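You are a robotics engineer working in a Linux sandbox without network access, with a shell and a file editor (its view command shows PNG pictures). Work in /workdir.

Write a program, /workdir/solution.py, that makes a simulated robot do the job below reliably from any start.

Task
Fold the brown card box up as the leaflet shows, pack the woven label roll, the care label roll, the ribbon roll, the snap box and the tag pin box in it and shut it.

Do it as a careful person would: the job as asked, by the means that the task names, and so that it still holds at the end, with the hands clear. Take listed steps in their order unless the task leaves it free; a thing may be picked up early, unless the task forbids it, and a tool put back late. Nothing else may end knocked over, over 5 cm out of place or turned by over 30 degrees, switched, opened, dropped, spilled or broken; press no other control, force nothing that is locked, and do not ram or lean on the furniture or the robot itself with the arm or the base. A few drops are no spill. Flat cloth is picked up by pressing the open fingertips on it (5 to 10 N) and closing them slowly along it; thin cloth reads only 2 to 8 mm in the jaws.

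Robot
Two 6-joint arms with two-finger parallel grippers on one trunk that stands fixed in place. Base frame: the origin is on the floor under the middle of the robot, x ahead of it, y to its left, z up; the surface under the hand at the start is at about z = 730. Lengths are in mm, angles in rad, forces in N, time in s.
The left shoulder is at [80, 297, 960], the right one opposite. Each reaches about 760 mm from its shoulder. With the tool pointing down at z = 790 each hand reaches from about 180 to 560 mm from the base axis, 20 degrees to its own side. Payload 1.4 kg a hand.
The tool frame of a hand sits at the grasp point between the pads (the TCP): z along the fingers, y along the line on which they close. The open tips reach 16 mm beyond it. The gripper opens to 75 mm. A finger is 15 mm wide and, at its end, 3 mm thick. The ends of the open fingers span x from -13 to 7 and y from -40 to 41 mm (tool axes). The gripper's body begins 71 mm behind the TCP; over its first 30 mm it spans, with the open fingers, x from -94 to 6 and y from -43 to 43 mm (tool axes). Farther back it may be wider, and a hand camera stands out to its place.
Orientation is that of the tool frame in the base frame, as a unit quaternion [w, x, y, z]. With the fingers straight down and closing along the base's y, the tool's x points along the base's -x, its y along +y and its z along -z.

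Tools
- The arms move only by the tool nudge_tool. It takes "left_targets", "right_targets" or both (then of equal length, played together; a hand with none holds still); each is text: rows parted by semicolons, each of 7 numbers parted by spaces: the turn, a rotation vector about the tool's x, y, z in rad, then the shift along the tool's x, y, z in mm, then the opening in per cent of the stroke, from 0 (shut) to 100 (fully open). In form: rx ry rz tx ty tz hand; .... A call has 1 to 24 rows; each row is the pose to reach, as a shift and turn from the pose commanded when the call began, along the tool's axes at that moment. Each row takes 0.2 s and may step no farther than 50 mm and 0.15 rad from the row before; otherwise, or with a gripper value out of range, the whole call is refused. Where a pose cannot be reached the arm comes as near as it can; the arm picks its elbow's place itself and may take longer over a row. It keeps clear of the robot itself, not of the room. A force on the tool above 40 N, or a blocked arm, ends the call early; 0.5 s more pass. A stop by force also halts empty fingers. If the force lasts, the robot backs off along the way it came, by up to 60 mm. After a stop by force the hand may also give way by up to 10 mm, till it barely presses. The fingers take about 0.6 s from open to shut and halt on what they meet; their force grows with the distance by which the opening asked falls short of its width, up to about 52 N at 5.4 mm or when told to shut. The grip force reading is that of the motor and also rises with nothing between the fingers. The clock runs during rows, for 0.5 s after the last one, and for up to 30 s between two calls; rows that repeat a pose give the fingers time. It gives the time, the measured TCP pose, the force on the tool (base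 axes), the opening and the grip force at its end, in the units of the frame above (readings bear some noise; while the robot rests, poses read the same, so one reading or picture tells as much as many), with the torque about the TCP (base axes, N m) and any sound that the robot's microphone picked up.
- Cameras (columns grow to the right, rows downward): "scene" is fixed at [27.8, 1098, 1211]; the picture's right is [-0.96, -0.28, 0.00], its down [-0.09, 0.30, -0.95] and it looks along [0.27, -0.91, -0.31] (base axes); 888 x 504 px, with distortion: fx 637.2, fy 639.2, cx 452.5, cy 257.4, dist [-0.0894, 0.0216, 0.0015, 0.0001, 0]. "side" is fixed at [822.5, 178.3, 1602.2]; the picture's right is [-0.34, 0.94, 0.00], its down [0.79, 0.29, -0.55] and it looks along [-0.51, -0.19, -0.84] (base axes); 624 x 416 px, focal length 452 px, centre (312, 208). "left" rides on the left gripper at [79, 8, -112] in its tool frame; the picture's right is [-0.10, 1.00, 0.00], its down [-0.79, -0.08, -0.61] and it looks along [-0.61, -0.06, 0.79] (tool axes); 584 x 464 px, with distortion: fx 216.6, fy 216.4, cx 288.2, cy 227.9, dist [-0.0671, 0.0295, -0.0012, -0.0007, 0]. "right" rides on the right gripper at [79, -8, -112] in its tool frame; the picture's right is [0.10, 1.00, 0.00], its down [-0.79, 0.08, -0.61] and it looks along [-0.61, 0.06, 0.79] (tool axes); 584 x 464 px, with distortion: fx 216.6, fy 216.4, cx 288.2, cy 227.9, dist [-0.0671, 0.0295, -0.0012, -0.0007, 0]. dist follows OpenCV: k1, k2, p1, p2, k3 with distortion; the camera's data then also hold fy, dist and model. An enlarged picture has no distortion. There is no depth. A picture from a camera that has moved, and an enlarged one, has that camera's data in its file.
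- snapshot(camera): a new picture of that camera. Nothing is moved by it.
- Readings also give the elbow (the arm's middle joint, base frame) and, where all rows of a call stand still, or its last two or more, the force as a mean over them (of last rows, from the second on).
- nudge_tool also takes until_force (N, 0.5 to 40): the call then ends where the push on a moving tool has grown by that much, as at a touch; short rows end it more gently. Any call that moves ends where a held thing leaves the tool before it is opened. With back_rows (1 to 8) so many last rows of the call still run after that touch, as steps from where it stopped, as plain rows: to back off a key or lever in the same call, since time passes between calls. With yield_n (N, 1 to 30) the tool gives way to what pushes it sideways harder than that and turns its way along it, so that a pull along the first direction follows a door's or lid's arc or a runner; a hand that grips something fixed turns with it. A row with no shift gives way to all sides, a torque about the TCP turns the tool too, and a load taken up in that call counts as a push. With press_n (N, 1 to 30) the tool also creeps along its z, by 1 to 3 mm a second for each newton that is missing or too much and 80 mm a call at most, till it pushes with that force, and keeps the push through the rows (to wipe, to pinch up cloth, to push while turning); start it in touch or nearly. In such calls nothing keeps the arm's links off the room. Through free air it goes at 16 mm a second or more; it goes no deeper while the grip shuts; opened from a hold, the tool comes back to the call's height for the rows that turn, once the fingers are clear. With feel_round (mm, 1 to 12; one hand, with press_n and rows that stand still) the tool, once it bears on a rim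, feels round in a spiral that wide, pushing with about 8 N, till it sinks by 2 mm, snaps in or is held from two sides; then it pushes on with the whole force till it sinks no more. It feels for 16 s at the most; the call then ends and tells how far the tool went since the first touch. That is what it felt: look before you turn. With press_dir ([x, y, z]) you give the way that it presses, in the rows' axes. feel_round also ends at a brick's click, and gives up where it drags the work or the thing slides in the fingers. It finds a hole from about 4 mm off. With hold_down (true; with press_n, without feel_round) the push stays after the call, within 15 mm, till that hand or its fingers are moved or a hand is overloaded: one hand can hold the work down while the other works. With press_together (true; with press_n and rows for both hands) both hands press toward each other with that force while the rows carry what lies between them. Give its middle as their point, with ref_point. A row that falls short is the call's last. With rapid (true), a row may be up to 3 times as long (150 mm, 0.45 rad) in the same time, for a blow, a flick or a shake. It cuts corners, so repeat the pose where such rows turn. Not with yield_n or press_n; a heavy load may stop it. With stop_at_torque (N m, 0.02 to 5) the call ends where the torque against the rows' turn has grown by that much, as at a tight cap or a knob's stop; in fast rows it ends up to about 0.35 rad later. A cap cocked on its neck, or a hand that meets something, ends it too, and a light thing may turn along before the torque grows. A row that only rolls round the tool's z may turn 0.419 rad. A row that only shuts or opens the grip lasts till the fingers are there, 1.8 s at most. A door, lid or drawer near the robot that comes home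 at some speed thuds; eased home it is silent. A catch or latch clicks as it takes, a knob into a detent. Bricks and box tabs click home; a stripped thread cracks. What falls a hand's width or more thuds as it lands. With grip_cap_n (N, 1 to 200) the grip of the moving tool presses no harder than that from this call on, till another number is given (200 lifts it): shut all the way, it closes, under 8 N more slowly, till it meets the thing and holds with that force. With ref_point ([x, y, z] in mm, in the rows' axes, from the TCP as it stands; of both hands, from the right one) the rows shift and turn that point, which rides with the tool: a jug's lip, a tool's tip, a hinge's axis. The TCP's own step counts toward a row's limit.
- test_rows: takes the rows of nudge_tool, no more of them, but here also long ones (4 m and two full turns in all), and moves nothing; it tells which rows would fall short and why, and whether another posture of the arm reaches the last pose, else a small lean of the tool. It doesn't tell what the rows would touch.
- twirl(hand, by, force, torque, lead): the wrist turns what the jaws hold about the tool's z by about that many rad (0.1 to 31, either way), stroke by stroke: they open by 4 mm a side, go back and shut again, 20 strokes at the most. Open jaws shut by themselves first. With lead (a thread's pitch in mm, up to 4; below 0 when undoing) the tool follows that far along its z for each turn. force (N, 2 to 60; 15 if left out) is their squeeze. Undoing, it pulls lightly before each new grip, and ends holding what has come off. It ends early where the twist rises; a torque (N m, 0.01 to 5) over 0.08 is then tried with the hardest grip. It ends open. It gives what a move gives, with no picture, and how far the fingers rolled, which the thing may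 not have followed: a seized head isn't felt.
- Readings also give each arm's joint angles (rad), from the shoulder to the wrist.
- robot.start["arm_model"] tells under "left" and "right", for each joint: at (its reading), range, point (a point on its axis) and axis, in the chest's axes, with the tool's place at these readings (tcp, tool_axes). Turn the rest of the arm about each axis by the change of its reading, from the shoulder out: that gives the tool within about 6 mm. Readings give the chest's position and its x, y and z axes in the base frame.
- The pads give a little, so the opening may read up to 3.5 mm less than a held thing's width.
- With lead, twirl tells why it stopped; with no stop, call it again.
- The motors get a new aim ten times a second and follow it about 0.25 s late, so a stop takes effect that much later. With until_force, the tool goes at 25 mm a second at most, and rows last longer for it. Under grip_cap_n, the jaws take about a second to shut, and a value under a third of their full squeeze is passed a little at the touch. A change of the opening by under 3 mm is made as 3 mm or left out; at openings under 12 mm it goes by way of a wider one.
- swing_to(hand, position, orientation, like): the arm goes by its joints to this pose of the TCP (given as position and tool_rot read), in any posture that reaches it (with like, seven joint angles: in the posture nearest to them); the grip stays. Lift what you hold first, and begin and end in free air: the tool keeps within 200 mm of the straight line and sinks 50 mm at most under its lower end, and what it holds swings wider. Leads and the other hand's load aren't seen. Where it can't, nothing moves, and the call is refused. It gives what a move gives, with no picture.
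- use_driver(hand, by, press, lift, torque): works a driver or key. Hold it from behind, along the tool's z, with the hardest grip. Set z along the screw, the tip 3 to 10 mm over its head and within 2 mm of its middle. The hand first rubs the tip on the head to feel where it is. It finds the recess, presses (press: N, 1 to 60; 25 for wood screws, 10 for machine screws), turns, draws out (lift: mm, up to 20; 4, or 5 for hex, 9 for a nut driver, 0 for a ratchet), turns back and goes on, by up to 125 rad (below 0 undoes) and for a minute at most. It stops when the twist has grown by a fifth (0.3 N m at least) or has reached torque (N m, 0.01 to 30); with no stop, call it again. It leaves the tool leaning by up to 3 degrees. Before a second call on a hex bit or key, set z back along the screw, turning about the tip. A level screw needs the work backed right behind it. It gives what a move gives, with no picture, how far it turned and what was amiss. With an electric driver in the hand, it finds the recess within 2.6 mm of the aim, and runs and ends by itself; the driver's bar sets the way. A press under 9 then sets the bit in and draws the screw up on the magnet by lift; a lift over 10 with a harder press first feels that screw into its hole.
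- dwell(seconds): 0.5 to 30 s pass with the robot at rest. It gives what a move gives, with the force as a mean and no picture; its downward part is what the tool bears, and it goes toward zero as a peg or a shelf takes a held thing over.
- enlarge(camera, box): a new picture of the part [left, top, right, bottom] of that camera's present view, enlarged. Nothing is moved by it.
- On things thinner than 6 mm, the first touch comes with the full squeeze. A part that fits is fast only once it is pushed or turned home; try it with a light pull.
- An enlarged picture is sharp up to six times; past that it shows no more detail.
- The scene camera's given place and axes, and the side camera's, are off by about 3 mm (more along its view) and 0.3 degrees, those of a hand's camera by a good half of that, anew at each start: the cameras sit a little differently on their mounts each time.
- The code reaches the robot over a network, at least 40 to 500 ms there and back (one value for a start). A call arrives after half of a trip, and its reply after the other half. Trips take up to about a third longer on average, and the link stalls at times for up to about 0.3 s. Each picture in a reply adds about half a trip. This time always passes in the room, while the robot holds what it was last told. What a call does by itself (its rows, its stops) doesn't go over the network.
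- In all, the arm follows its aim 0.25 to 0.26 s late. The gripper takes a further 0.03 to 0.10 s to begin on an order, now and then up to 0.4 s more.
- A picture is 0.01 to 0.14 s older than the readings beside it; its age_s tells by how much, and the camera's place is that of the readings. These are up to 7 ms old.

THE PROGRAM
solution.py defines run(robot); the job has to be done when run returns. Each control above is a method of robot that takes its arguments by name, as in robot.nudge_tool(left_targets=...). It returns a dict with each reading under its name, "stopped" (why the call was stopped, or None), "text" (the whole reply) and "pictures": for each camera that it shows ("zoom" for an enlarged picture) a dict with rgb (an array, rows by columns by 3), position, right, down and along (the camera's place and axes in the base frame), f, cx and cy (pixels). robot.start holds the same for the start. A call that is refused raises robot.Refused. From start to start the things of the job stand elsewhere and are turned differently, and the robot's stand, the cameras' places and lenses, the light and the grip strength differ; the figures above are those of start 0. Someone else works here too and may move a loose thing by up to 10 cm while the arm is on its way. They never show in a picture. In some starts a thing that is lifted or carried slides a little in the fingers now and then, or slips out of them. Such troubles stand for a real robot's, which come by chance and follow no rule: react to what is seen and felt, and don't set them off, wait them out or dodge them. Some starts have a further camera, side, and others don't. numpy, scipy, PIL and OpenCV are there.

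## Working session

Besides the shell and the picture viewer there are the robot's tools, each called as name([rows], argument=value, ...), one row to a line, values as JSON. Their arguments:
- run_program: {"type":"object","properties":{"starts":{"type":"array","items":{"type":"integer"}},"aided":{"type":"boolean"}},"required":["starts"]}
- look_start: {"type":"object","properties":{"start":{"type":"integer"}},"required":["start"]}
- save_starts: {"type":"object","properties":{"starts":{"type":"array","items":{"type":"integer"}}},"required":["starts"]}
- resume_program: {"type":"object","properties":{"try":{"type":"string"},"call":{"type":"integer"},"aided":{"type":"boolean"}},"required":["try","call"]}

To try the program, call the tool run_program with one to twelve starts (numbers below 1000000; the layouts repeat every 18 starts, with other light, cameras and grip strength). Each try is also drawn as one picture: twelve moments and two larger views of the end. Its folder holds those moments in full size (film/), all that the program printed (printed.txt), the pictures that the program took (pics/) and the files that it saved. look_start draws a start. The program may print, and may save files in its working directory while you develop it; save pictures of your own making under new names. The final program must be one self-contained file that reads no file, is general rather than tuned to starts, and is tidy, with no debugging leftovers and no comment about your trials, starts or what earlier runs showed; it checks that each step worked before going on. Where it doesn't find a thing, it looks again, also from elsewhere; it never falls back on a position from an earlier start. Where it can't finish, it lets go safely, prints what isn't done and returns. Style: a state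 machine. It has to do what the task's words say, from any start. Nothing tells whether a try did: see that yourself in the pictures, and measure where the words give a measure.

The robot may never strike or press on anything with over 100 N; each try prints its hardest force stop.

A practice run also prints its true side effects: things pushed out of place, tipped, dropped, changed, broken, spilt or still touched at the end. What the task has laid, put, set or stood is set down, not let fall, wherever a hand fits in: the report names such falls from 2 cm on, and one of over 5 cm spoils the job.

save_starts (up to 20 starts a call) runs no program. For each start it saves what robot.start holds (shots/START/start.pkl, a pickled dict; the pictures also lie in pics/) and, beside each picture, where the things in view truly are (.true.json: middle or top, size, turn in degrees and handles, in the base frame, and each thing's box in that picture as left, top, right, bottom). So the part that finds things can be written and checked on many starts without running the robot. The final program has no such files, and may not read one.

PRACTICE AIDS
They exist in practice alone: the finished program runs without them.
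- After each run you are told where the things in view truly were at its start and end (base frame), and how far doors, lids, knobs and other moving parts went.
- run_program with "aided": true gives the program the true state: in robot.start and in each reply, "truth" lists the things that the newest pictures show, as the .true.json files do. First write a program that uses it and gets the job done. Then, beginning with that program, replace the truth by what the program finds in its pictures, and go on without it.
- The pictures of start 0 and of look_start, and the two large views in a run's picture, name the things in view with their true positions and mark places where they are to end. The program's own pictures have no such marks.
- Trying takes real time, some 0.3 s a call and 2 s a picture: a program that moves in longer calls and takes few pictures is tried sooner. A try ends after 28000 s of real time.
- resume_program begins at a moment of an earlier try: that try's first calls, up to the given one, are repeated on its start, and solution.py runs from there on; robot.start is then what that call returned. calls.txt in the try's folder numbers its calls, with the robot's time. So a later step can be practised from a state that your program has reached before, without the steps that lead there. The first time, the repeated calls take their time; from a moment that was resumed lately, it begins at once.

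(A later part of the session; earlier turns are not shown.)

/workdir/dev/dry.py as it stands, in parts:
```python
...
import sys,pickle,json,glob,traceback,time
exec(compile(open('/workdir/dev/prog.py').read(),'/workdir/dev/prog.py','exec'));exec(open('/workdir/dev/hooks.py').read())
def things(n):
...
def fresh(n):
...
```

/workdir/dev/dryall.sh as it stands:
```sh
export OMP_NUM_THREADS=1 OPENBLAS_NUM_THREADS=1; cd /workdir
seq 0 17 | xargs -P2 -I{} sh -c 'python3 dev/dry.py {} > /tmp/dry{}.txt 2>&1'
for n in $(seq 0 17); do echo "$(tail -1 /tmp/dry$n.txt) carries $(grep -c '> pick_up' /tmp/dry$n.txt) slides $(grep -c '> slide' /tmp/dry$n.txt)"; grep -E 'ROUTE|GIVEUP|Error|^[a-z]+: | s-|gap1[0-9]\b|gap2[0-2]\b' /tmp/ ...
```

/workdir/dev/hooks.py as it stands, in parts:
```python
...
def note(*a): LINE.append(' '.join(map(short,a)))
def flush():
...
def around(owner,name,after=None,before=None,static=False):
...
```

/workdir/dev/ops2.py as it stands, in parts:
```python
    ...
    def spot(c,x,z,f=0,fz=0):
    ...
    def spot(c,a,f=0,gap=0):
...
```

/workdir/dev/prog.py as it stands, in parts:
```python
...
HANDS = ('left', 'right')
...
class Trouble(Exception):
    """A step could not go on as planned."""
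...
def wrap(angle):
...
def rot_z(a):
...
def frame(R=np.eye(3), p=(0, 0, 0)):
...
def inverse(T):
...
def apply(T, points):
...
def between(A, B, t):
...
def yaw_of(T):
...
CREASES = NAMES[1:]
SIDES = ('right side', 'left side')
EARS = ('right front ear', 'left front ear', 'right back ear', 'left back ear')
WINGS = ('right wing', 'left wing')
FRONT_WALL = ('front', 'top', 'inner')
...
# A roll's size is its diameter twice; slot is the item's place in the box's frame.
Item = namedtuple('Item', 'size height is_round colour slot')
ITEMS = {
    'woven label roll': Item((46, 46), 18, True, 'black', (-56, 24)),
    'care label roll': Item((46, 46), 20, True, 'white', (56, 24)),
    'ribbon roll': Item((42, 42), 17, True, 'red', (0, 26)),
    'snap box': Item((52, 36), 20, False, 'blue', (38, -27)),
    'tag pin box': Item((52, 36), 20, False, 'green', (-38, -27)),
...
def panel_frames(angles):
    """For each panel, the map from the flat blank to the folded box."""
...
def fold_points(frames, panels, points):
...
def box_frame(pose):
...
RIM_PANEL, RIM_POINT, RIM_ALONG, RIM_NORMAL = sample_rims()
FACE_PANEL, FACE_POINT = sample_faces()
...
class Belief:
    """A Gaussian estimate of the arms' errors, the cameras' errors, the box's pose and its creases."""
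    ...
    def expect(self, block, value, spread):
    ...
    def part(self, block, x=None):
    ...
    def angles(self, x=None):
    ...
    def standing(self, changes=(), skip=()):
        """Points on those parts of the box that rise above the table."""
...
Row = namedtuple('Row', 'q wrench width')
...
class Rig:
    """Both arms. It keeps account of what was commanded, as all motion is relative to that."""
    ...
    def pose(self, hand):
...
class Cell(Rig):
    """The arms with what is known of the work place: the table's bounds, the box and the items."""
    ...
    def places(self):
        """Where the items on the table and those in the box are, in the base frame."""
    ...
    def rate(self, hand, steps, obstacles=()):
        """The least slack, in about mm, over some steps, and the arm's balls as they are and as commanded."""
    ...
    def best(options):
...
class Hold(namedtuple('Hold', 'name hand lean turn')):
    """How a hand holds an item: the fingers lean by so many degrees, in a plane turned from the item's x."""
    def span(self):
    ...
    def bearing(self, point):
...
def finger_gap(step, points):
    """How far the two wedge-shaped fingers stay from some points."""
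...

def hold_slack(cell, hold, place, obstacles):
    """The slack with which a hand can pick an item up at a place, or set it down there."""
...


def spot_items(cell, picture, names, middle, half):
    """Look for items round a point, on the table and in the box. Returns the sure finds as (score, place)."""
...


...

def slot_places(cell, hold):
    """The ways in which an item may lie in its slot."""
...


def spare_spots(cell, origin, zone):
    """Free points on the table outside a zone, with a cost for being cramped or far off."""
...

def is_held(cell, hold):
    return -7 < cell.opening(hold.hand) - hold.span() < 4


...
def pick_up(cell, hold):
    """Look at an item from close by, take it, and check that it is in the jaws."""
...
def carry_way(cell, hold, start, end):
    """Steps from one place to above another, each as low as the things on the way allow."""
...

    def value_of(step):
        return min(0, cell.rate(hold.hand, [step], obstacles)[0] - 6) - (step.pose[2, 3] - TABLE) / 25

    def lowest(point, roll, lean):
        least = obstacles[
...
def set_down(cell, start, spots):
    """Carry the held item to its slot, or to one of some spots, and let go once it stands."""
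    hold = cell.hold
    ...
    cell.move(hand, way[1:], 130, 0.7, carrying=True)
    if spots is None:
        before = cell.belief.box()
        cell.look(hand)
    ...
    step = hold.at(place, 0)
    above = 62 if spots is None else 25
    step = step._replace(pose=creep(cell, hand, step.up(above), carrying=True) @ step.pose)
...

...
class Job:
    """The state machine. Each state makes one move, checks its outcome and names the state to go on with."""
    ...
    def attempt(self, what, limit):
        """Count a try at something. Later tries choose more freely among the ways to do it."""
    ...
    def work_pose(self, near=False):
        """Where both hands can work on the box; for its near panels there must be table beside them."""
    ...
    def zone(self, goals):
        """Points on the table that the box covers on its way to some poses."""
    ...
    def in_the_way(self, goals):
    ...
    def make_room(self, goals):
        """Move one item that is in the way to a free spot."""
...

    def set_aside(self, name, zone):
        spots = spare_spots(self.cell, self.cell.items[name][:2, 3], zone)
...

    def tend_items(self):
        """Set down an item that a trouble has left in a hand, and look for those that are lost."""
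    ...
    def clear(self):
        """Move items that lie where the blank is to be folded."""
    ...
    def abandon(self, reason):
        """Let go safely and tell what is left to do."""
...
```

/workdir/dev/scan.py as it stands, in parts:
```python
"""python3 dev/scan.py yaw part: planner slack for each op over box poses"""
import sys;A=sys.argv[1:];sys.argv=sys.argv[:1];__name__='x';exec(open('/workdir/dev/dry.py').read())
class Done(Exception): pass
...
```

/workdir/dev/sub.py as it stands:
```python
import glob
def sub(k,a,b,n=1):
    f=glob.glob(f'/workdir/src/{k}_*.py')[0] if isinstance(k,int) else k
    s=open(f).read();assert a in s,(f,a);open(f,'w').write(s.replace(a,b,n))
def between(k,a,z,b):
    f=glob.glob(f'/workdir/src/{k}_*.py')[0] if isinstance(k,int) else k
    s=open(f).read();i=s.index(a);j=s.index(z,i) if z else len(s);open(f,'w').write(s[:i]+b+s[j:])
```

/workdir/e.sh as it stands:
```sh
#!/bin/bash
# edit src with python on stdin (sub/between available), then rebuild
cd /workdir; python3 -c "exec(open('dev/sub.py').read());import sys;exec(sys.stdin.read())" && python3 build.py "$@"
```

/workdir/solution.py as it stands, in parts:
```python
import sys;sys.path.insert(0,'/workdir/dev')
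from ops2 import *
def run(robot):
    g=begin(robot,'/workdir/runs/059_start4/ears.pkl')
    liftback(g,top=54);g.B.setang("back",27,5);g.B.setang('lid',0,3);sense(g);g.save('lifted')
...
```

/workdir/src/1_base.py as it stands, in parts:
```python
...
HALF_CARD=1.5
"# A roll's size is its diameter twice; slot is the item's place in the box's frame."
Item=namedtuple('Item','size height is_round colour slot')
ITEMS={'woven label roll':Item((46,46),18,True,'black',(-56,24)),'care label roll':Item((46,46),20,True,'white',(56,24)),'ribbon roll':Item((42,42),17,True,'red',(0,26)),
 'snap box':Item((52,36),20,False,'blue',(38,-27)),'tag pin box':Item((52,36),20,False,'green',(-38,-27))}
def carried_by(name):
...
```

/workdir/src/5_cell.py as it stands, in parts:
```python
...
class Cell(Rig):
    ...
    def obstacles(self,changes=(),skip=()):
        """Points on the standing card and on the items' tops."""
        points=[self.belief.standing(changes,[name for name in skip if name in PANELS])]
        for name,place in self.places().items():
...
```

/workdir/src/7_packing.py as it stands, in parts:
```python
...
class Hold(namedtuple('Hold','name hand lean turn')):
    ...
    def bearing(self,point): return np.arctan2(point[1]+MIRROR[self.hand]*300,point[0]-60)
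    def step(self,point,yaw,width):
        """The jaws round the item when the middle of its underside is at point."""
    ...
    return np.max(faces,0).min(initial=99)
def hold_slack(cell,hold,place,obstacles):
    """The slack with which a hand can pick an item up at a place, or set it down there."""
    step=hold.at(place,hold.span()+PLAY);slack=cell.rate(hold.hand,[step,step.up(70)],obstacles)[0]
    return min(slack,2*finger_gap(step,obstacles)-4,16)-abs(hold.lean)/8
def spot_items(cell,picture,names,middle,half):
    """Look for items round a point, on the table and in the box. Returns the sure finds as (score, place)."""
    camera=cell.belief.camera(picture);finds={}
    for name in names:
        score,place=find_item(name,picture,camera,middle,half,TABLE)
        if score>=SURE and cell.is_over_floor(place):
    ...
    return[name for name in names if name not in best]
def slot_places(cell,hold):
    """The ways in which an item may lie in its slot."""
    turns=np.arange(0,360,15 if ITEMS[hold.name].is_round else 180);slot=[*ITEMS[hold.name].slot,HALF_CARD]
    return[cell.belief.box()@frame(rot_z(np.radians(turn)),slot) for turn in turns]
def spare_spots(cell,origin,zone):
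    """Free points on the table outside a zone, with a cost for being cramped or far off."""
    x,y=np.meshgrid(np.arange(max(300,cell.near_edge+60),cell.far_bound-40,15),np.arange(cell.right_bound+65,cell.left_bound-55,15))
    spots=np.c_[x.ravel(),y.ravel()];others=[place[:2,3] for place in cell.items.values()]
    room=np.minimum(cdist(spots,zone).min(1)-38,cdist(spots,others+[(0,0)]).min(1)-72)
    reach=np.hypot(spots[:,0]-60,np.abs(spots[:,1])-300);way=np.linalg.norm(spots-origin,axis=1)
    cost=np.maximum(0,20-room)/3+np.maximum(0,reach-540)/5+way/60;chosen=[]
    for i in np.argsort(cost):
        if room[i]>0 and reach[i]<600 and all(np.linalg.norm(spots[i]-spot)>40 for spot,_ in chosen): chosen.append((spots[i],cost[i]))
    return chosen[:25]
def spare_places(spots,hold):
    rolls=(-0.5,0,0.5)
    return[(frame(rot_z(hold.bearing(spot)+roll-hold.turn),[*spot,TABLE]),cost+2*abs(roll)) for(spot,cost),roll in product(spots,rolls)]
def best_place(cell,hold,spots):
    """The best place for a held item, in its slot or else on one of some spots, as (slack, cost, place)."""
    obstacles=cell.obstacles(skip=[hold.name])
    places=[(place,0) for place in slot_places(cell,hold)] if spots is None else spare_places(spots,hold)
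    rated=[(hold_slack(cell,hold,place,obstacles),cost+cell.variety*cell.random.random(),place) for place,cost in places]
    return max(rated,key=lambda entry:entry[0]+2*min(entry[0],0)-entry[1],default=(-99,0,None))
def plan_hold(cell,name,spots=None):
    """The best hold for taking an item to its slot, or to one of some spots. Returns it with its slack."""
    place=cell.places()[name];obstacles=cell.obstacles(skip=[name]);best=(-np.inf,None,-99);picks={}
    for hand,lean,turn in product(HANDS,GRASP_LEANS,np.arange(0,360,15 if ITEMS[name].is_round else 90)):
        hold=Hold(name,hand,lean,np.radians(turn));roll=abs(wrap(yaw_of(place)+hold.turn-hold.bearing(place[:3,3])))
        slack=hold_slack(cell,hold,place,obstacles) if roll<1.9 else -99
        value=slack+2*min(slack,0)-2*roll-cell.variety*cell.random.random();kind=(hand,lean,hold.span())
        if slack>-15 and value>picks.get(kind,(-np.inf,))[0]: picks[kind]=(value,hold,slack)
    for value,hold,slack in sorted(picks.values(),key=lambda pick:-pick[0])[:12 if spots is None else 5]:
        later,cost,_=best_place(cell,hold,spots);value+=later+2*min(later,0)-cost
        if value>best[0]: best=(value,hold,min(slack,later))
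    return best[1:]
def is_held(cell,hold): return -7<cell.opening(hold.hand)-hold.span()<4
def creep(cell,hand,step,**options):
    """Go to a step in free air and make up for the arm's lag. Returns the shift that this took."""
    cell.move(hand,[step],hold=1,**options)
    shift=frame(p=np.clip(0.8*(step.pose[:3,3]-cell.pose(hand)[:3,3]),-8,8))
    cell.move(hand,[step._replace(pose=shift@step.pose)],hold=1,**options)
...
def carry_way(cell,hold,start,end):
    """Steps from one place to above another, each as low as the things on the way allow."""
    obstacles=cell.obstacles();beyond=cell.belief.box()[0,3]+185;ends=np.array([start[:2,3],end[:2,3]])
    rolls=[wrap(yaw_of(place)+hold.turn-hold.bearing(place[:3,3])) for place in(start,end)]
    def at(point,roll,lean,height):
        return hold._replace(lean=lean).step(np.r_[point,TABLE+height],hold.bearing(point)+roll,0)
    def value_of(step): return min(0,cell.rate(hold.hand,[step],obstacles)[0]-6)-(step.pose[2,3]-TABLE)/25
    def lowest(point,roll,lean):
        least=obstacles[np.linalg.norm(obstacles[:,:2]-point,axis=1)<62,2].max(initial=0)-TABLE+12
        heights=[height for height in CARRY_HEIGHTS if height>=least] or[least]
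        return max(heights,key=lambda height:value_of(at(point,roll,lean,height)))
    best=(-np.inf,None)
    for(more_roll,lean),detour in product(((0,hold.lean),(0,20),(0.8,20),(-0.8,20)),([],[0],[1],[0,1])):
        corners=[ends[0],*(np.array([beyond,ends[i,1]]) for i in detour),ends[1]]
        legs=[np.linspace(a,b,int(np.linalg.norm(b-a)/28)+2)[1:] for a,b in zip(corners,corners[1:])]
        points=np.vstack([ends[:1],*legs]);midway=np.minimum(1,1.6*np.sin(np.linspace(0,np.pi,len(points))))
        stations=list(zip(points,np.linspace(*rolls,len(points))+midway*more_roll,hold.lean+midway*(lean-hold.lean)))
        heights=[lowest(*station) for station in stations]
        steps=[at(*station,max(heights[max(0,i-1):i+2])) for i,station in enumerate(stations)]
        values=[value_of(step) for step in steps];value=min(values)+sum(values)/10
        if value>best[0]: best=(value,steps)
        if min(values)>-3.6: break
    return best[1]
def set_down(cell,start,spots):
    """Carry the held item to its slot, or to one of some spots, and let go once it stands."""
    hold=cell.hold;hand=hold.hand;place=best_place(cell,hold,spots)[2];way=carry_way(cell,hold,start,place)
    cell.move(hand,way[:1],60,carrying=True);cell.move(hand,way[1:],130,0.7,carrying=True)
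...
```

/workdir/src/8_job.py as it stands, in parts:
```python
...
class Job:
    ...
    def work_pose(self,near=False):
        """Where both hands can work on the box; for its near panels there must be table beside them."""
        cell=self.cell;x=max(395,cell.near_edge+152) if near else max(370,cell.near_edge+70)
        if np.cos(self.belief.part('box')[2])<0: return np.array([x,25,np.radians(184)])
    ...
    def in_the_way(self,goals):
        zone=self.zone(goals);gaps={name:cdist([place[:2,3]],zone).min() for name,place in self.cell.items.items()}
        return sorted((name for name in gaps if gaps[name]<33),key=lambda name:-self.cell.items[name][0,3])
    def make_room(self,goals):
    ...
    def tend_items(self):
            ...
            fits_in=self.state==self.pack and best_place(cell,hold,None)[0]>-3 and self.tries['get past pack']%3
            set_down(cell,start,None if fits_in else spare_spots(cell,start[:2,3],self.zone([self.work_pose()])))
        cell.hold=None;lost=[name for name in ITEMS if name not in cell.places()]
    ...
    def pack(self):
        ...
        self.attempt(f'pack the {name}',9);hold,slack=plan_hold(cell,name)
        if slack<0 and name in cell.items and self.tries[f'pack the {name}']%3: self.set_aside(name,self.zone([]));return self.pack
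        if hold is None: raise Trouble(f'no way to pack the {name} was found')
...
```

```bash
cd /workdir; ./e.sh <<'EOF'
sub(1,"\"# A roll's size is its diameter twice; slot is the item's place in the box's frame.\"","\"# A roll's size is its diameter twice; slots are places for the item in the box's frame.\"\nROLL_SLOTS=((-56,24),(0,26),(56,24))\nCARTON_SLOTS=((-38,-27),(38,-27))")
sub(1,"colour slot'","colour slots'")
for a in("(-56,24))","(56,24))","(0,26))"): sub(1,"',"+a,"',ROLL_SLOTS)")
for a in("(38,-27))","(-38,-27))"): sub(1,"',"+a,"',CARTON_SLOTS)")
between(7,"def slot_places(","def is_held(",'''def slot_places(cell,hold):
    """The free slots with the ways to lie in them, as (place, cost). The awkward near slot goes first."""
    item=ITEMS[hold.name];taken=[local[:2,3] for name,local in cell.packed.items() if name!=hold.name]
    room=cdist(item.slots,taken+[(0,999)]).min(1);box=cell.belief.box()
    slots=[slot for slot,gap in zip(item.slots,room) if gap>=min(47,room.max())]
    turns=np.radians(np.arange(0,360,15 if item.is_round else 180))
    return[(box@frame(rot_z(turn),[*slot,HALF_CARD]),slot[0]*box[0,0]/12) for slot,turn in product(slots,turns)]
def spare_places(cell,name,origin,zone,later):
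    """Free places on the table outside a zone, as (place, cost). They should be handy among later obstacles."""
    x,y=np.meshgrid(np.arange(cell.far_bound-42,max(300,cell.near_edge+60),-12),np.arange(cell.right_bound+65,cell.left_bound-50,12))
    spots=np.c_[x.ravel(),y.ravel()];others=[place[:2,3] for place in cell.items.values()]
    room=np.minimum(cdist(spots,zone).min(1)-CLEAR-4,cdist(spots,others+[(0,0)]).min(1)-70)
    reach=np.hypot(spots[:,0]-60,np.abs(spots[:,1])-300)
    costs=np.maximum(0,20-room)/4+np.maximum(0,reach-540)/8+np.linalg.norm(spots-origin,axis=1)/80;chosen=[]
    for i in np.argsort(costs):
        if room[i]>0 and reach[i]<660 and all(np.linalg.norm(spots[i]-spots[j])>45 for j in chosen): chosen.append(i)
    is_round=ITEMS[name].is_round;places=[]
    holds=[Hold(name,hand,lean,np.radians(turn)) for hand,lean,turn in product(HANDS,(0,16,24),range(0,360,30) if is_round else(90,270))]
    for i in chosen[:22]:
        for yaw in range(0,360,30):
            place=frame(rot_z(np.radians(yaw)),[*spots[i],TABLE])
            if yaw==0 or not is_round: ease=max(hold_slack(cell,hold,place,later) for hold in holds)
            places.append((place,costs[i]+np.clip(8-ease,0,14)))
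    return places
def best_place(cell,hold,spare):
    """The best place for a held item, in a slot or else among some spare places, as (slack, value, place)."""
    obstacles=cell.obstacles(skip=[hold.name]);best=(-99,-np.inf,None)
    for place,cost in sorted(slot_places(cell,hold) if spare is None else spare,key=lambda entry:entry[1]):
        if AMPLE-cost<best[1]: break
        slack=hold_slack(cell,hold,place,obstacles);value=hold_value(cell,hold,place,slack)-cost
        if slack>-15 and value>best[1]: best=(slack,value,place)
    return best
def plan_hold(cell,name,spare=None):
    """The best hold for taking an item to a slot, or to a spare place. Returns it with its slack."""
    place=cell.places()[name];obstacles=cell.obstacles(skip=[name]);best=(-np.inf,None,-99);picks={}
    for hand,lean,turn in product(HANDS,GRASP_LEANS,np.arange(0,360,15 if ITEMS[name].is_round else 90)):
        hold=Hold(name,hand,lean,np.radians(turn));slack=hold_slack(cell,hold,place,obstacles)
        value=hold_value(cell,hold,place,slack);kind=(hand,lean,hold.span())
        if slack>-15 and value>picks.get(kind,(-np.inf,))[0]: picks[kind]=(value,hold,slack)
    for value,hold,slack in picks.values():
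        slack_there,value_there,_=best_place(cell,hold,spare)
        if value+value_there>best[0]: best=(value+value_there,hold,min(slack,slack_there))
    return best[1:]
''')
between(7,"def hold_slack(","def spot_items(",'''def hold_slack(cell,hold,place,obstacles):
    """The slack with which a hand can pick an item up at a place, or set it down there."""
    if abs(hold.roll(place))>1.9: return -99
    step=hold.at(place,hold.span()+PLAY);slack=cell.rate(hold.hand,[step,step.up(70)],obstacles)[0]
    return min(slack,2*finger_gap(step,obstacles)-4,AMPLE)
def hold_value(cell,hold,place,slack):
    awkward=abs(hold.lean)/8+abs(hold.roll(place))
    return slack+2*min(slack-3,0)-awkward-cell.variety*cell.random.random()
''')
sub(7,"PLAY=11","PLAY=11\nAMPLE=14\nCLEAR=38")
sub(7,"    def step(self,point","    def roll(self,place): return wrap(yaw_of(place)+self.turn-self.bearing(place[:3,3]))\n    def step(self,point")
sub(7,"""    obstacles=cell.obstacles();beyond=cell.belief.box()[0,3]+185;ends=np.array([start[:2,3],end[:2,3]])
    rolls=[wrap(yaw_of(place)+hold.turn-hold.bearing(place[:3,3])) for place in(start,end)]
""","""    obstacles=cell.obstacles();tall=obstacles[obstacles[:,2]>TABLE+55];detours=[[]];m=MIRROR[hold.hand]
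    if len(tall):
        passes=sorted((tall[:,1].min()-15,tall[:,1].max()),key=lambda y:abs(y-start[1,3]))
        detours+=[[(tall[:,0].max()+66,y) for y in ys] for ys in(passes,passes[1:])]
""")
sub(7,"product(((0,hold.lean),(0,20),(0.8,20),(-0.8,20)),([],[0],[1],[0,1]))","product(((0,hold.lean),(0,28),(0.45*m,28),(0.8*m,28)),detours)")
sub(7,"corners=[ends[0],*(np.array([beyond,ends[i,1]]) for i in detour),ends[1]]","corners=np.array([start[:2,3],*detour,end[:2,3]])")
sub(7,"np.vstack([ends[:1],*legs])","np.vstack([corners[:1],*legs])")
sub(7,"stations=list(zip(points,np.linspace(*rolls,len(points))+midway*more_roll,","rolls=np.linspace(hold.roll(start),hold.roll(end),len(points))+midway*more_roll\n        stations=list(zip(points,rolls,")
sub(7,"-TABLE+12\n","-TABLE+12+abs(lean-hold.lean)/4\n")
sub(7,"def set_down(cell,start,spots):","def set_down(cell,start,spare):")
sub(7,"to its slot, or to one of some spots, and let go","to a slot, or to a spare place, and let go")
sub(7,"place=best_place(cell,hold,spots)[2];way=","place=best_place(cell,hold,spare)[2]\n    if place is None: raise Trouble(f'there is no place for the {hold.name}')\n    way=")
sub(7,"if spots is None:\n","if spare is None:\n");sub(7,"62 if spots is None","62 if spare is None")
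sub(8,"gaps[name]<33","gaps[name]<CLEAR")
between(8,"    def set_aside(","    def tend_items(",'''    def spare_places(self,name,origin,zone):
        folded={**dict.fromkeys(CREASES,90),'back':46,'lid':0,'flap':65}
        later=apply(box_frame(self.work_pose())@inverse(self.belief.box()),self.belief.standing(folded))
        return spare_places(self.cell,name,origin[:2,3],zone,np.r_[later,self.cell.obstacles(skip=[name,*NAMES])])
    def set_aside(self,name,zone):
        spare=self.spare_places(name,self.cell.items[name],zone);hold,_=plan_hold(self.cell,name,spare)
        if hold is None: raise Trouble(f'no way to move the {name} was found')
        set_down(self.cell,pick_up(self.cell,hold),spare)
''')
sub(8,"spare_spots(cell,start[:2,3],self.zone([self.work_pose()]))","self.spare_places(hold.name,start,self.zone([self.work_pose()]))")
sub(8,"x=max(395,cell.near_edge+152) if near else max(370,cell.near_edge+70)","x=max(380,cell.near_edge+(150 if near else 70))")
sub(8,"if slack<0 and name","if slack<2 and name")
sub(5,"points=[self.belief.standing(","points=[self.belief.standing(")
sub(7,"finger_gap(step,obstacles)-4","finger_gap(step,obstacles)-4")
sub('dev/dryall.sh',"lid True.* s-[1-3] ","lid True")
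EOF
bash dev/dryall.sh; grep -ho 'zmax[0-9]*' /tmp/dry*.txt | sed 's/zmax//' | awk '{print int(($1+8)/10)*10}' | sort -n | uniq -c | paste -s
```

```text
2876 lines; long: [931, 1056, 2341]
== 0: calls 387 rows 2518 pics 98 cpu 32 edge 144 carries 8 slides 1
== 1: calls 392 rows 2540 pics 101 cpu 33 edge 228 carries 8 slides 1
== 2: calls 400 rows 2598 pics 111 cpu 31 edge 265 carries 7 slides 4
== 3: calls 415 rows 2753 pics 113 cpu 32 edge 275 carries 8 slides 4
== 4: calls 399 rows 2562 pics 111 cpu 31 edge 259 carries 7 slides 4
== 5: calls 412 rows 2741 pics 103 cpu 35 edge 173 carries 9 slides 1
== 6: calls 421 rows 2664 pics 105 cpu 37 edge 132 carries 10 slides 1
== 7: calls 414 rows 2686 pics 113 cpu 32 edge 304 carries 8 slides 4
== 8: calls 405 rows 2594 pics 103 cpu 35 edge 205 carries 9 slides 1
== 9: calls 465 rows 2887 pics 109 cpu 41 edge 236 carries 12 slides 1
pack: the right hand cannot reach [448. -24. 933.]
> set_down [478 -305 730 z 0.0 0.0] None way n13 zmax180 s-99 to [443 5 733 z 0.0 0.0]
> set_down [478 -305 835 z 0.0 -0.0] None way n13 zmax180 s-99 to [443 5 733 z 0.0 0.0]
== 10: calls 455 rows 2832 pics 119 cpu 34 edge 297 carries 11 slides 4
hold tag pin box spot (left,37,4.71) s-15
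> set_down [660 167 730 z 0.0 0.0] way n5 zmax34 s-2 to [567 115 730 z 0.0 0.0]
== 11: calls 377 rows 2469 pics 99 cpu 30 edge 223 carries 7 slides 1
== 12: calls 429 rows 2761 pics 115 cpu 31 edge 297 carries 9 slides 4
hold snap box spot (left,47,1.57) s-2
== 13: calls 406 rows 2609 pics 103 cpu 29 edge 133 carries 9 slides 1
== 14: calls 420 rows 2702 pics 105 cpu 33 edge 236 carries 10 slides 1
== 15: calls 427 rows 2782 pics 115 cpu 28 edge 326 carries 9 slides 4
== 16: calls 349 rows 2266 pics 86 cpu 40 edge 238 carries 6 slides 1
pack: the right hand cannot reach [ 531. -195.  933.]
> set_down [531 -198 730 z 0.0 0.0] None way n12 zmax180 s-99 to [349 49 733 z 0.0 0.0]
> set_down [531 -198 800 z 0.0 0.0] None way n12 zmax180 s-99 to [349 49 733 z 0.0 0.0]
> set_down [531 -198 800 z 0.0 0.0] way n3 zmax180 s-99 to [531 -246 730 z 0.0 0.0]
== 17: calls 377 rows 2475 pics 99 cpu 31 edge 148 carries 7 slides 1
> set_down [564 -233 730 z 0.0 0.0] None way n18 zmax180 s-4 to [326 -3 733 z 0.0 0.0]
     61 40	     13 60	     31 70	      3 90	     14 130	     54 180
```

```bash
cd /workdir; cat > /tmp/t.py <<'EOF'
import sys;sys.argv=sys.argv[:1];__name__='x'
src=open('/workdir/dev/dry.py').read().replace("exec(compile(open('/workdir/dev/prog.py').read()","exec(compile(open('/workdir/dev/prog.py').read().replace('        if min(values) > -3.6','        print(round(more_roll,1),lean,len(detour),round(value),*[str(int(s.pose[2,3]-753))+\":%.0f\"%min(0,cell.rate(hold.hand,[s],obstacles)[0]-6) for s in steps])\\n        if min(values) > -3.6')");exec(src)
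j=fresh(4);c=j.cell;c.near_edge=200;c.far_bound=700;c.left_bound=260;c.right_bound=-430
a=dict.fromkeys(SIDES+EARS+FRONT_WALL+WINGS,90);a.update(flap=65,back=46)
c.belief.expect('box',[386,25,np.radians(184)],1);c.belief.expect('creases',[a.get(k,0) for k in CREASES],1)
h=Hold('care label roll','right',0,0)
carry_way(c,h,frame(p=[478,-305,730]),frame(p=[443,5,733]))
EOF
python3 /tmp/t.py | sed 's/:0//g'
```

```text
0 0 0 -186 35 35 35 180:-2 180:-3 180:-5 180:-7 180:-105 180:-105 180:-105 180:-105 130:-105 90:-105
0 0 2 -243 35 35 35 35 35 35:-105 35:-105 35:-105 35:-105 35:-105 35:-105 130:-105 130:-105 130:-105 130:-105 130:-105 90:-105
0 0 1 -260 35 35 35 180:-105 180:-105 180:-105 180:-105 180:-105 180:-105 180:-105 130:-105 130:-105 130:-105 130:-105 130:-105 90:-105
0 28 0 -128 35 35 34 179 179 179 179 179 179 179 179 130 90:-105
0 28 2 -128 35 35 35 34 34 34 89 89 89 89 34 179 179 179 130 130:-6 90:-105
0 28 1 -131 35 35 35 179 179 179 179 179 179 179 179 179 179 130 130:-3 90:-105
0.5 28 0 -128 35 35 34 179 179 179 179 179 179 179 179 130 90:-105
0.5 28 2 -128 35 35 35 34 34 34 34 34 61 89 89 179 179 179 130 130:-6 90:-105
0.5 28 1 -131 35 35 35 179 179 179 179 179 179 179 179 179 179 130 130:-3 90:-105
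0.8 28 0 -128 35 35 34 179 179 179 179 179 179 179 179 130 90:-105
0.8 28 2 -127 35 35 35 34 34 34 34 34 34 34 61 179 179 179 130 130:-7 90:-105
0.8 28 1 -131 35 35 35 179 179 179 179 179 179 179 179 179 179 130 130:-3 90:-105
```

```bash
cd /workdir; ./e.sh <<'EOF'
sub(7,"(tall[:,1].min()-15,tall[:,1].max())","(tall[:,1].min()-25,tall[:,1].max()+35)")
sub(7,"axis=1)<62,2]","axis=1)<ITEMS[hold.name].size[0]/2+26,2]")
sub(7,"    def value_of(step): return min(0,cell.rate(hold.hand,[step],obstacles)[0]-6)-(step.pose[2,3]-TABLE)/25\n","""    def value_of(step):
        step=step._replace(width=hold.span())
        return min(0,cell.rate(hold.hand,[step],obstacles)[0]-6,finger_gap(step,obstacles)-8)-(step.pose[2,3]-TABLE)/20
""")
sub(7,"np.linalg.norm(b-a)/28","np.linalg.norm(b-a)/22")
sub(7,"""        heights=[lowest(*station) for station in stations]
        steps=[at(*station,max(heights[max(0,i-1):i+2])) for i,station in enumerate(stations)]
""","""        index=np.arange(len(stations))
        heights=([lowest(*station) for station in stations]-25*np.abs(index[:,None]-index)).max(1)
        steps=[at(*station,height) for station,height in zip(stations,heights)]
""")
sub(7,"min(values)+sum(values)/10","min(values)+sum(values)/16");sub(7,"min(values)>-3.6","min(values)>-4.8")
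sub(7,"1.6*np.sin","2.2*np.sin")
sub('/tmp/t.py','-3.6','-4.8',2)
EOF
python3 /tmp/t.py | sed 's/:0//g' | tail -6; bash dev/dryall.sh; grep -ho 'zmax[0-9]*' /tmp/dry*.txt | sed 's/zmax//' | awk '{print int(($1+8)/10)*10}' | sort -n | uniq -c | paste -s
```

```text
2877 lines; long: [931, 1056, 2341]
0.5 28 0 -125 55 80 104 129 154 179 179 179 179 179 179 179 154 129 105 80:-105
0.5 28 2 -20 35 35 35 34 34 34 34 34 34 34 39 64 89 89 64 39 64 89 89 90 65 62:-10
0.5 28 1 -23 35 55 80 104 129 154 179 179 179 179 179 154 129 104 79 64 89 89 90 65 62:-10
0.8 28 0 -125 55 80 104 129 154 179 179 179 179 179 179 179 154 129 105 80:-105
0.8 28 2 -20 35 35 35 34 34 34 34 34 34 34 34 34 39 64 89 89 64:-7 89 89 90 65 62:-10
0.8 28 1 -24 35 55 80 104 129 154 179 179 179 179 179 154 129 104 89 64:-9 89 89 90 65 62:-10
== 0: calls 387 rows 2505 pics 98 cpu 30 edge 144 carries 8 slides 1
== 1: calls 392 rows 2544 pics 101 cpu 31 edge 228 carries 8 slides 1
== 2: calls 399 rows 2593 pics 111 cpu 29 edge 265 carries 7 slides 4
== 3: calls 414 rows 2730 pics 113 cpu 29 edge 275 carries 8 slides 4
== 4: calls 399 rows 2560 pics 111 cpu 27 edge 259 carries 7 slides 4
== 5: calls 408 rows 2702 pics 103 cpu 31 edge 173 carries 9 slides 1
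== 6: calls 421 rows 2672 pics 105 cpu 33 edge 132 carries 10 slides 1
== 7: calls 413 rows 2675 pics 113 cpu 28 edge 304 carries 8 slides 4
== 8: calls 406 rows 2601 pics 103 cpu 32 edge 205 carries 9 slides 1
== 9: calls 418 rows 2664 pics 105 cpu 32 edge 236 carries 10 slides 1
== 10: calls 455 rows 2817 pics 119 cpu 34 edge 297 carries 11 slides 4
hold tag pin box spot (left,37,4.71) s-15
> set_down [660 167 730 z 0.0 0.0] way n6 zmax34 s-2 to [567 115 730 z 0.0 0.0]
== 11: calls 378 rows 2466 pics 99 cpu 29 edge 223 carries 7 slides 1
== 12: calls 428 rows 2750 pics 115 cpu 32 edge 297 carries 9 slides 4
hold snap box spot (left,47,1.57) s-2
== 13: calls 406 rows 2610 pics 103 cpu 30 edge 133 carries 9 slides 1
== 14: calls 420 rows 2695 pics 105 cpu 34 edge 236 carries 10 slides 1
== 15: calls 428 rows 2779 pics 115 cpu 28 edge 326 carries 9 slides 4
== 16: calls 393 rows 2584 pics 101 cpu 31 edge 238 carries 8 slides 1
== 17: calls 377 rows 2463 pics 99 cpu 30 edge 148 carries 7 slides 1
     60 40	     15 60	     37 70	     21 90	     17 130	      4 180
```

```bash
cd /workdir; cat > dev/tail.py <<'EOF'
exec(open('/workdir/dev/hooks.py').read())
import pickle,functools,traceback
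TRUE={'front wall':'front','wall top':'top','inner wall':'inner','back wall':'back','right lid wing':'right wing','left lid wing':'left wing','lid flap':'flap'}
AB=lambda n:''.join(w[0] for w in n.split()) if ' ' in n else n
TRUTH={};COUNT=[0];SHARES=[]
class Stop(BaseException): pass
_call=Rig.call
def call(s,name,**a):
    COUNT[0]+=1;r=_call(s,name,**a)
    if r.get('stopped'): note('STOP@%d'%COUNT[0],str(r['stopped'])[:40])
    if 'heard' in r['text']: note('@%d'%COUNT[0],*re.findall('heard:.*',r['text']))
    if 'short by' in r['text']: note('SHORT@%d'%COUNT[0],max(map(float,re.findall(r'short by ([\d.]+) mm',r['text'])),default=0))
    if name=='snapshot':
        for t in r.get('truth') or[]:
            n=t['name']
            if n=='brown card box': TRUTH['box']=(COUNT[0],np.r_[t['centre'][:2],np.radians(t['yaw'])])
            elif 'now' in t and n.startswith('brown'): TRUTH[TRUE.get(n[15:],n[15:])]=(COUNT[0],t['now'])
            elif n in ITEMS: TRUTH[n]=(COUNT[0],np.r_[t['centre'],t['yaw'],t['tilt']])
    return r
Rig.call=call
def fresh(): return{k:v for k,(n,v) in TRUTH.items() if n>=COUNT[0]-1}
_picture=Belief.picture
def picture(s,camera,shot):
    p=_picture(s,camera,shot);p.shot=shot;return p
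Belief.picture=picture
around(Belief,'fit',lambda r,*a:SHARES.append(r))
def boxerr(b):
    t=fresh().get('box')
    return None if t is None else np.r_[b.part('box')[:2]-t[:2],np.degrees(wrap(b.part('box')[2]-t[2]))]
def dump(kind,s,pictures,**k):
    b=s.belief;shots=[(p.camera,{**p.shot,'rgb':cv2.imencode('.png',np.ascontiguousarray(p.shot['rgb']))[1]}) for p in pictures]
    return dict(kind=kind,mean=b.mean.copy(),cov=b.cov.copy(),mount=b.mount,shots=shots,truth=fresh(),places=s.places(),**k)
_settle=Cell.settle_on;INSIDE=[0]
def settle_on(s,pictures,*a):
    if INSIDE[0]: return _settle(s,pictures,*a)
    d=dump('look',s,pictures);SHARES.clear();r=_settle(s,pictures,*a);e=boxerr(s.belief)
    if not r or len(SHARES)>1 or e is not None and np.abs(e).max()>6: note('LOOK@%d'%COUNT[0],r,tuple(SHARES),e);pickle.dump(d,open('l%04d.pkl'%COUNT[0],'wb'))
    return r
Cell.settle_on=settle_on
_measure=Cell.measure;SHOWN={}
def measure(s,pictures,creases):
    b=s.belief;d=dump('measure',s,pictures,creases=creases);pickle.dump(d,open('m%04d.pkl'%COUNT[0],'wb'));t=fresh();SHARES.clear()
    if 'truth' in OPT:
        for k in CREASES:
            if k in t: b.expect(k,t[k],1.5)
    INSIDE[0]=1
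    try: r=_measure(s,pictures,creases)
    finally: INSIDE[0]=0
    flush();e=boxerr(b);A=b.angles()
    note('  @%d'%COUNT[0],'' if r else 'FAIL','%.2f'%SHARES[-1],'%.0f,%.0f,%.0f'%(*b.part('box')[:2],np.degrees(b.part('box')[2])),'' if e is None or np.abs(e).max()<5 else e)
    for k in CREASES:
        if k in creases or k in t and abs(t[k]-A[k])>5 or abs(t.get(k,A[k])-SHOWN.get(k,0))>4: note(AB(k)+'=%.0f'%A[k]+('/%.0f'%t[k] if k in t else ''));SHOWN[k]=t.get(k,A[k])
    return r
Cell.measure=measure
_spot=spot_items
def spot_items(cell,p,names,middle,half):
    r=_spot(cell,p,names,middle,half);t=fresh();bad=False
    for n in names:
        if n in r and n in t:
            e=r[n][1][:2,3]-t[n][:2];dy=0 if ITEMS[n].is_round else np.degrees(wrap(2*(yaw_of(r[n][1])-np.radians(t[n][3]))))/2
            if np.abs(e).max()>8 or abs(dy)>7: note('ITEM@%d'%COUNT[0],AB(n),r[n][0],e,dy)
        elif n not in r and half[0]<200: note('MISS@%d'%COUNT[0],AB(n))
    pickle.dump(dump('items',cell,[p],names=names,middle=middle,half=half),open('i%04d.pkl'%COUNT[0],'wb'))
    return r
Cell.note=(lambda f:lambda s,n,p:(f(s,n,p),n in s.packed and np.abs(s.packed[n][:2,3]-SHOWN.get(n,999)).max()>3 and(note(AB(n),s.packed[n][:2,3].round()),SHOWN.update({n:s.packed[n][:2,3]}))))(Cell.note)
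KEYS='commanded heading adrift near_edge far_bound right_bound left_bound items packed variety'.split()
def save(j,name):
    c=j.cell;d={k:getattr(c,k) for k in KEYS};r={k:v for k,v in c.reply.items() if k.startswith(HANDS) or k=='t'}
    d.update(wanted={h:tuple(w) for h,w in c.wanted.items()},hold=c.hold and tuple(c.hold),reply=r,mean=c.belief.mean,cov=c.belief.cov,mount=c.belief.mount,tries=dict(j.tries),prised=j.prised,in_doubt=j.in_doubt,state=name,count=COUNT[0])
    pickle.dump(d,open('s%04d.pkl'%COUNT[0],'wb'))
def state(name):
    f=getattr(Job,name)
    @functools.wraps(f)
    def g(j):
        flush();save(j,name);note('[%d]'%COUNT[0])
        if name==OPT.get('until') or COUNT[0]>int(OPT.get('calls',1500)): raise Stop
        try: return f(j)
        finally: flush()
    setattr(Job,name,g)
for _n in'survey clear sides ears front cover back pack shut check'.split(): state(_n)
if 'extra' in OPT: exec(open('/workdir/dev/'+OPT['extra']).read())
def run(robot):
    d=pickle.load(open(OPT['resume'],'rb')) if 'resume' in OPT else None
    if d:
        class Proxy:
            start=pickle.load(open('/workdir/shots/0/start.pkl','rb'))
            def __getattr__(s,k): return getattr(robot,k)
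        j=Job(Proxy());c=j.cell;b=c.belief
        for k in KEYS+['reply']: setattr(c,k,d[k])
        c.wanted={h:Row(*w) for h,w in d['wanted'].items()};c.hold=d['hold'] and Hold(*d['hold']);b.mean,b.cov,b.mount=d['mean'],d['cov'],d['mount']
        j.tries=Counter(d['tries']);j.prised=d['prised'];j.in_doubt=d['in_doubt'];j.state=getattr(j,d['state']);COUNT[0]=d['count'];SHOWN.update(b.angles())
    else: j=Job(robot)
    try: j.run();flush();print('DONE',COUNT[0],j.cell.reply.get('t'))
    except GiveUp as e: flush();j.abandon(e)
    except Stop: flush();print('stopped at',COUNT[0])
    except Exception: flush();print(''.join(traceback.format_exc().splitlines(True)[-10:]))
    print(' '*2500)
EOF
cat > dev/log.sh <<'EOF'
#!/bin/bash
# log.sh [width] [n newest runs]
for d in $(ls -d /workdir/runs/* | tail -${2:-1}); do echo "## $(basename $d)"; sed -E "s/'//g; s/ +/ /g; s/\[ /[/g; s/\.([] ])/\1/g; s/ z -?[0-9.]+ -?[0-9.]+\]/]/g" $d/printed.txt | awk '/^\[[0-9]+\] ?$/{p=$0;next}{if(NF)print p $0;p=""}' | cut -c1-${1:-170}; done
EOF
python3 build.py dev truth=1 calls=600
```

```text
2976 lines; long: [931, 1056, 2341]
```

run_program(starts=[4], aided=true)

```text
start 4: the program ran to its end; ended at 847 s after 481 calls; force stops 0; side effects: none; picture: runs/061_start4/film.png
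truly, at the start (base frame, mm): brown card box middle [379.0, 28.0, 731.0], turned 177.0 degrees; woven label roll middle [491.0, -284.0, 739.0], turned 12.0 degrees; brown card box inside top [379.0, 26.0, 733.0], turned 177.0 degrees; care label roll middle [602.0, -163.0, 740.0], turned -83.0 degrees; ribbon roll middle [576.0, 24.0, 738.0], turned -171.0 degrees; snap box middle [693.0, 242.0, 740.0], turned 122.0 degrees; tag pin box middle [600.0, 123.0, 740.0], turned -125.0 degrees; brown card box wall top middle [384.0, 143.0, 731.0], turned to -0.0 degrees (shut 90.0, open 0.0); brown card box inner wall middle [386.0, 168.0, 731.0], turned to 0.0 degrees (shut 90.0, open 0.0); brown card box front wall middle [383.0, 117.0, 731.0], turned to -0.0 degrees (shut 90.0, open 0.0); brown card box right front ear middle [264.0, 125.0, 731.0], turned to -0.0 degrees (shut 90.0, open 0.0); brown card box left front ear middle [502.0, 114.0, 731.0], turned to -0.0 degrees (shut 90.0, open 0.0); brown card box right side middle [260.0, 33.0, 731.0], turned to 0.0 degrees (shut 90.0, open 0.0); brown card box left side middle [498.0, 22.0, 731.0], turned to 0.0 degrees (shut 90.0, open 0.0); brown card box back wall middle [375.0, -62.0, 731.0], turned to -0.0 degrees (shut 90.0, open 0.0); brown card box right back ear middle [256.0, -56.0, 731.0], turned to 0.0 degrees (shut 90.0, open 0.0)
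truly, at the end (base frame, mm): brown card box middle [388.0, 25.0, 731.0], turned -175.0 degrees; woven label roll middle [418.0, -328.0, 739.0], turned 12.0 degrees; brown card box inside top [388.0, 23.0, 733.0], turned -175.0 degrees; care label roll middle [602.0, -163.0, 740.0], turned -83.0 degrees; ribbon roll middle [422.0, 34.0, 741.0], turned -166.0 degrees; snap box middle [693.0, 242.0, 740.0], turned 122.0 degrees; tag pin box middle [600.0, 123.0, 740.0], turned -125.0 degrees; small square tray middle [370.0, 410.0, 741.0], turned -90.0 degrees; brown card box lid flap middle [409.0, -227.0, 732.0], turned to 0.1 degrees (shut 90.0, open 0.0); brown card box right lid wing middle [294.0, -160.0, 732.0], turned to 0.4 degrees (shut 90.0, open 0.0); spare label bundle middle [335.0, 522.0, 742.0], turned -84.0 degrees; brown card box inner wall middle [381.0, 102.0, 793.0], turned to 12.6 degrees (shut 90.0, open 0.0); brown card box wall top middle [380.0, 116.0, 771.0], turned to 57.9 degrees (shut 90.0, open 0.0); thread reel middle [415.0, 520.0, 757.0], turned 90.0 degrees; brown card box lid middle [402.0, -148.0, 732.0], turned to -0.5 degrees (shut 90.0, open 0.0); brown card box right front ear middle [313.0, 84.0, 755.0], turned to 85.7 degrees (shut 90.0, open 0.0)
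truly, parts that move: brown card box wall top turns from 90 (shut) to 0 (open) degrees: -0 at the start, -0.1 to 98.4 on the way, 57.9 at the end; brown card box inner wall turns from 90 (shut) to 0 (open) degrees: 0 at the start, 0 to 27.1 on the way, 12.6 at the end; brown card box front wall turns from 90 (shut) to 0 (open) degrees: -0 at the start, -0.8 to 97.3 on the way, 54.6 at the end; brown card box right front ear turns from 90 (shut) to 0 (open) degrees: -0 at the start, -78.5 to 144.3 on the way, 85.7 at the end; brown card box left front ear turns from 90 (shut) to 0 (open) degrees: -0 at the start, -6.7 to 142.8 on the way, 79.7 at the end; brown card box right side turns from 90 (shut) to 0 (open) degrees: 0 at the start, 0 to 161.1 on the way, 87.5 at the end; brown card box left side turns from 90 (shut) to 0 (open) degrees: 0 at the start, 0 to 138.9 on the way, 78.8 at the end; brown card box back wall turns from 90 (shut) to 0 (open) degrees: -0 at the start, -0.8 to 5.6 on the way, 0.4 at the end
```

```bash
cd /workdir; dev/log.sh
```

```text
## 061_start4
[0] @7 1.00 377,28,177 
> search ITEM@33 sb 1.48 [4 -8] 8.5 = ()
[33]hold ribbon roll spot (left,31,5.76) s14
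> pick_up (ribbon roll,left,31,5.76)
> set_down [577 23 730] way n9 zmax34 s25 to [411 31 730] rr [-34 -2]
[49]> slide_box [407.2 25 3.2] L s25 ((0,-140),left,0,0,9) R s25 ((0,200),right,0,0,9) gap181
 @60 1.00 396,24,181 
> prise right side L s25 (0,0,-1) = True
[69]> bend right side 170 R s25 (25,-0.15,1) L s25 ([467 81 747],6) gap31
 @86 1.00 396,18,183 rs=88/87 rfe=-39/-39 rbe=-40/-39
[86]> slide_box [380 25 3.2] L s25 ((0,-140),left,0,0,9) R s25 ((0,200),right,0,0,9) gap177
 @99 1.00 381,27,184 
> prise left side L s22 (25,-0.15,1) = True
[108]> bend left side 170 L s24 (25,-0.3,1) R s25 ([355 -67 748],16.6) gap32
 @125 1.00 384,28,185 ls=79/79
[125]> fold_ear right front ear 140 L s18 (R,0,22.1) R s25 ([397 -122 749],0) gap73
 @140 1.01 382,27,185 rs=85 rfe=80/80
[140]> fold_ear left front ear 140 L s25 (R,0,15.9) R s25 ([396 -122 749],0) gap95
 @153 1.00 384,25,185 ls=70/69 lfe=77/77
[153]> fold_ear right back ear 160 R s25 (R,0,19.7) L s25 ([376 120 749],0.65) gap31
 @167 1.00 382,28,185 rs=80 rbe=92/92
[167]> fold_ear left back ear 160 R s25 (R,0.4,16.2) L s25 ([370 124 749],2.65) gap35
 @180 0.99 384,27,185 ls=66/66 lbe=90/90
[180]> set_panel right side 95 R s25 (0,0,-1)
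 @190 0.99 383,25,185 rs=88
[190]> set_panel left side 95 L s18 (25,0.5,-1)
 @200 1.00 384,20,185 ls=79/79
[200]> set_panel left side 95 L s20 (0,0.5,-1)
 @210 1.00 385,13,184 ls=79/79
[210]> set_panel left side 95 L s25 (25,0.5,-1)
 @220 1.00 386,7,185 ls=79/79
[220]> lift_front False L s25 (0,0,1) R s25 ([355 -41 749],1.3) gap38
> lift_front True L s25 (0,0,1) R s25 ([386 -46 747],6.65) gap35
 @244 1.00 384,5,185 rs=83 ls=75/75 front=47/47 top=2/1 inner=2/1
[244]> roll_front L s25 (0,-0.15,1) R s25 ([384 -40 747],7.3) gap38 = False
 @270 1.00 385,3,185 rs=88/88 ls=79/79 front=54/55 top=42/42 inner=12/13
[270]hold woven label roll spot (right,0,0) s14
> pick_up (woven label roll,right,0,0)
> set_down [486 -288 730] way n5 zmax35 s25 to [411 -329 730]
> slide_box [380 25 3.2] L s25 ((0,-20),left,0,0,6) R s25 ((0,200),right,0,0.25,12) gap65
 @297 1.00 381,19,185 
> roll_front L s25 (0,0,1) R s24 ([381 -26 747],7.3) gap38 = False
 @323 0.97 382,19,185 front=54/55 top=57/58 inner=12/13
[323]> roll_front L s25 (15,0,1) R s24 ([382 -26 747],7.3) gap38 = False
 @349 0.99 383,19,185 front=54/55 top=58/58 inner=12/13
[349]> roll_front L s25 (15,0.15,1) R s22 ([383 -26 747],6.65) gap31 = False
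 @375 0.98 383,20,185 front=54/55 top=58/58 inner=12/13
[375]> roll_front L s25 (-15,0.15,1) R s25 ([347 -5 749],3.3) gap26 = False
 @401 1.00 384,20,184 front=54/55 top=58/58 inner=13/13
[401]> roll_front L s25 (0,0,1) R s24 ([384 -25 747],7.3) gap38 = False
 @427 0.99 384,21,184 front=54/55 top=58/58 inner=12/13
[427]> roll_front L s25 (-15,0,1) R s24 ([384 -24 747],7.3) gap41 = False
 @453 0.99 385,21,184 front=54/55 top=58/58 inner=12/13
[453]> roll_front L s25 (-15,0,1) R s22 ([385 -24 747],6.65) gap38 = False
 @479 0.97 386,22,184 front=54/55 top=58/58 inner=12/13
[479]Not done: could not lock the front wall (state front) The box is not shut Still to pack: woven label roll, care label roll, snap box, tag pin box.
```

```bash
cd /workdir
./e.sh dev truth=1 calls=620 <<'EOF'
sub(8,"points=fold_points(panel_frames(self.belief.angles()),RIM_PANEL,RIM_POINT)[::3]","points=fold_points(panel_frames(self.belief.angles()),FACE_PANEL,FACE_POINT)[::2]")
sub(8,"def in_the_way(self,goals):","def in_the_way(self,goals,margin):")
sub(8,"gaps[name]<CLEAR","gaps[name]<margin")
sub(8,"if self.in_the_way([goal]): self.make_room([goal]);continue","if self.make_room([goal],CLEAR-12): continue")
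between(8,"    def make_room(","    def spare_places(",'''    def make_room(self,goals,margin):
        """Move one item that is in the way to a free spot. Returns whether there was any."""
        names=self.in_the_way(goals,margin)
        if names: self.attempt(f'move the {names[0]} aside',7);self.set_aside(names[0],self.zone(goals))
        return bool(names)
''')
sub(8,"""        self.tend_items();goals=[self.work_pose(True),self.work_pose()]
        if not self.in_the_way(goals): return self.sides
        self.make_room(goals)
        return self.clear
""","""        self.tend_items()
        return self.clear if self.make_room([self.work_pose(True),self.work_pose()],CLEAR) else self.sides
""")
sub(8,"(78,125)","(83,125)")
sub(8,"'lock the front wall',9","'lock the front wall',5")
EOF
```

```text
2973 lines; long: [931, 1056, 2341]
```

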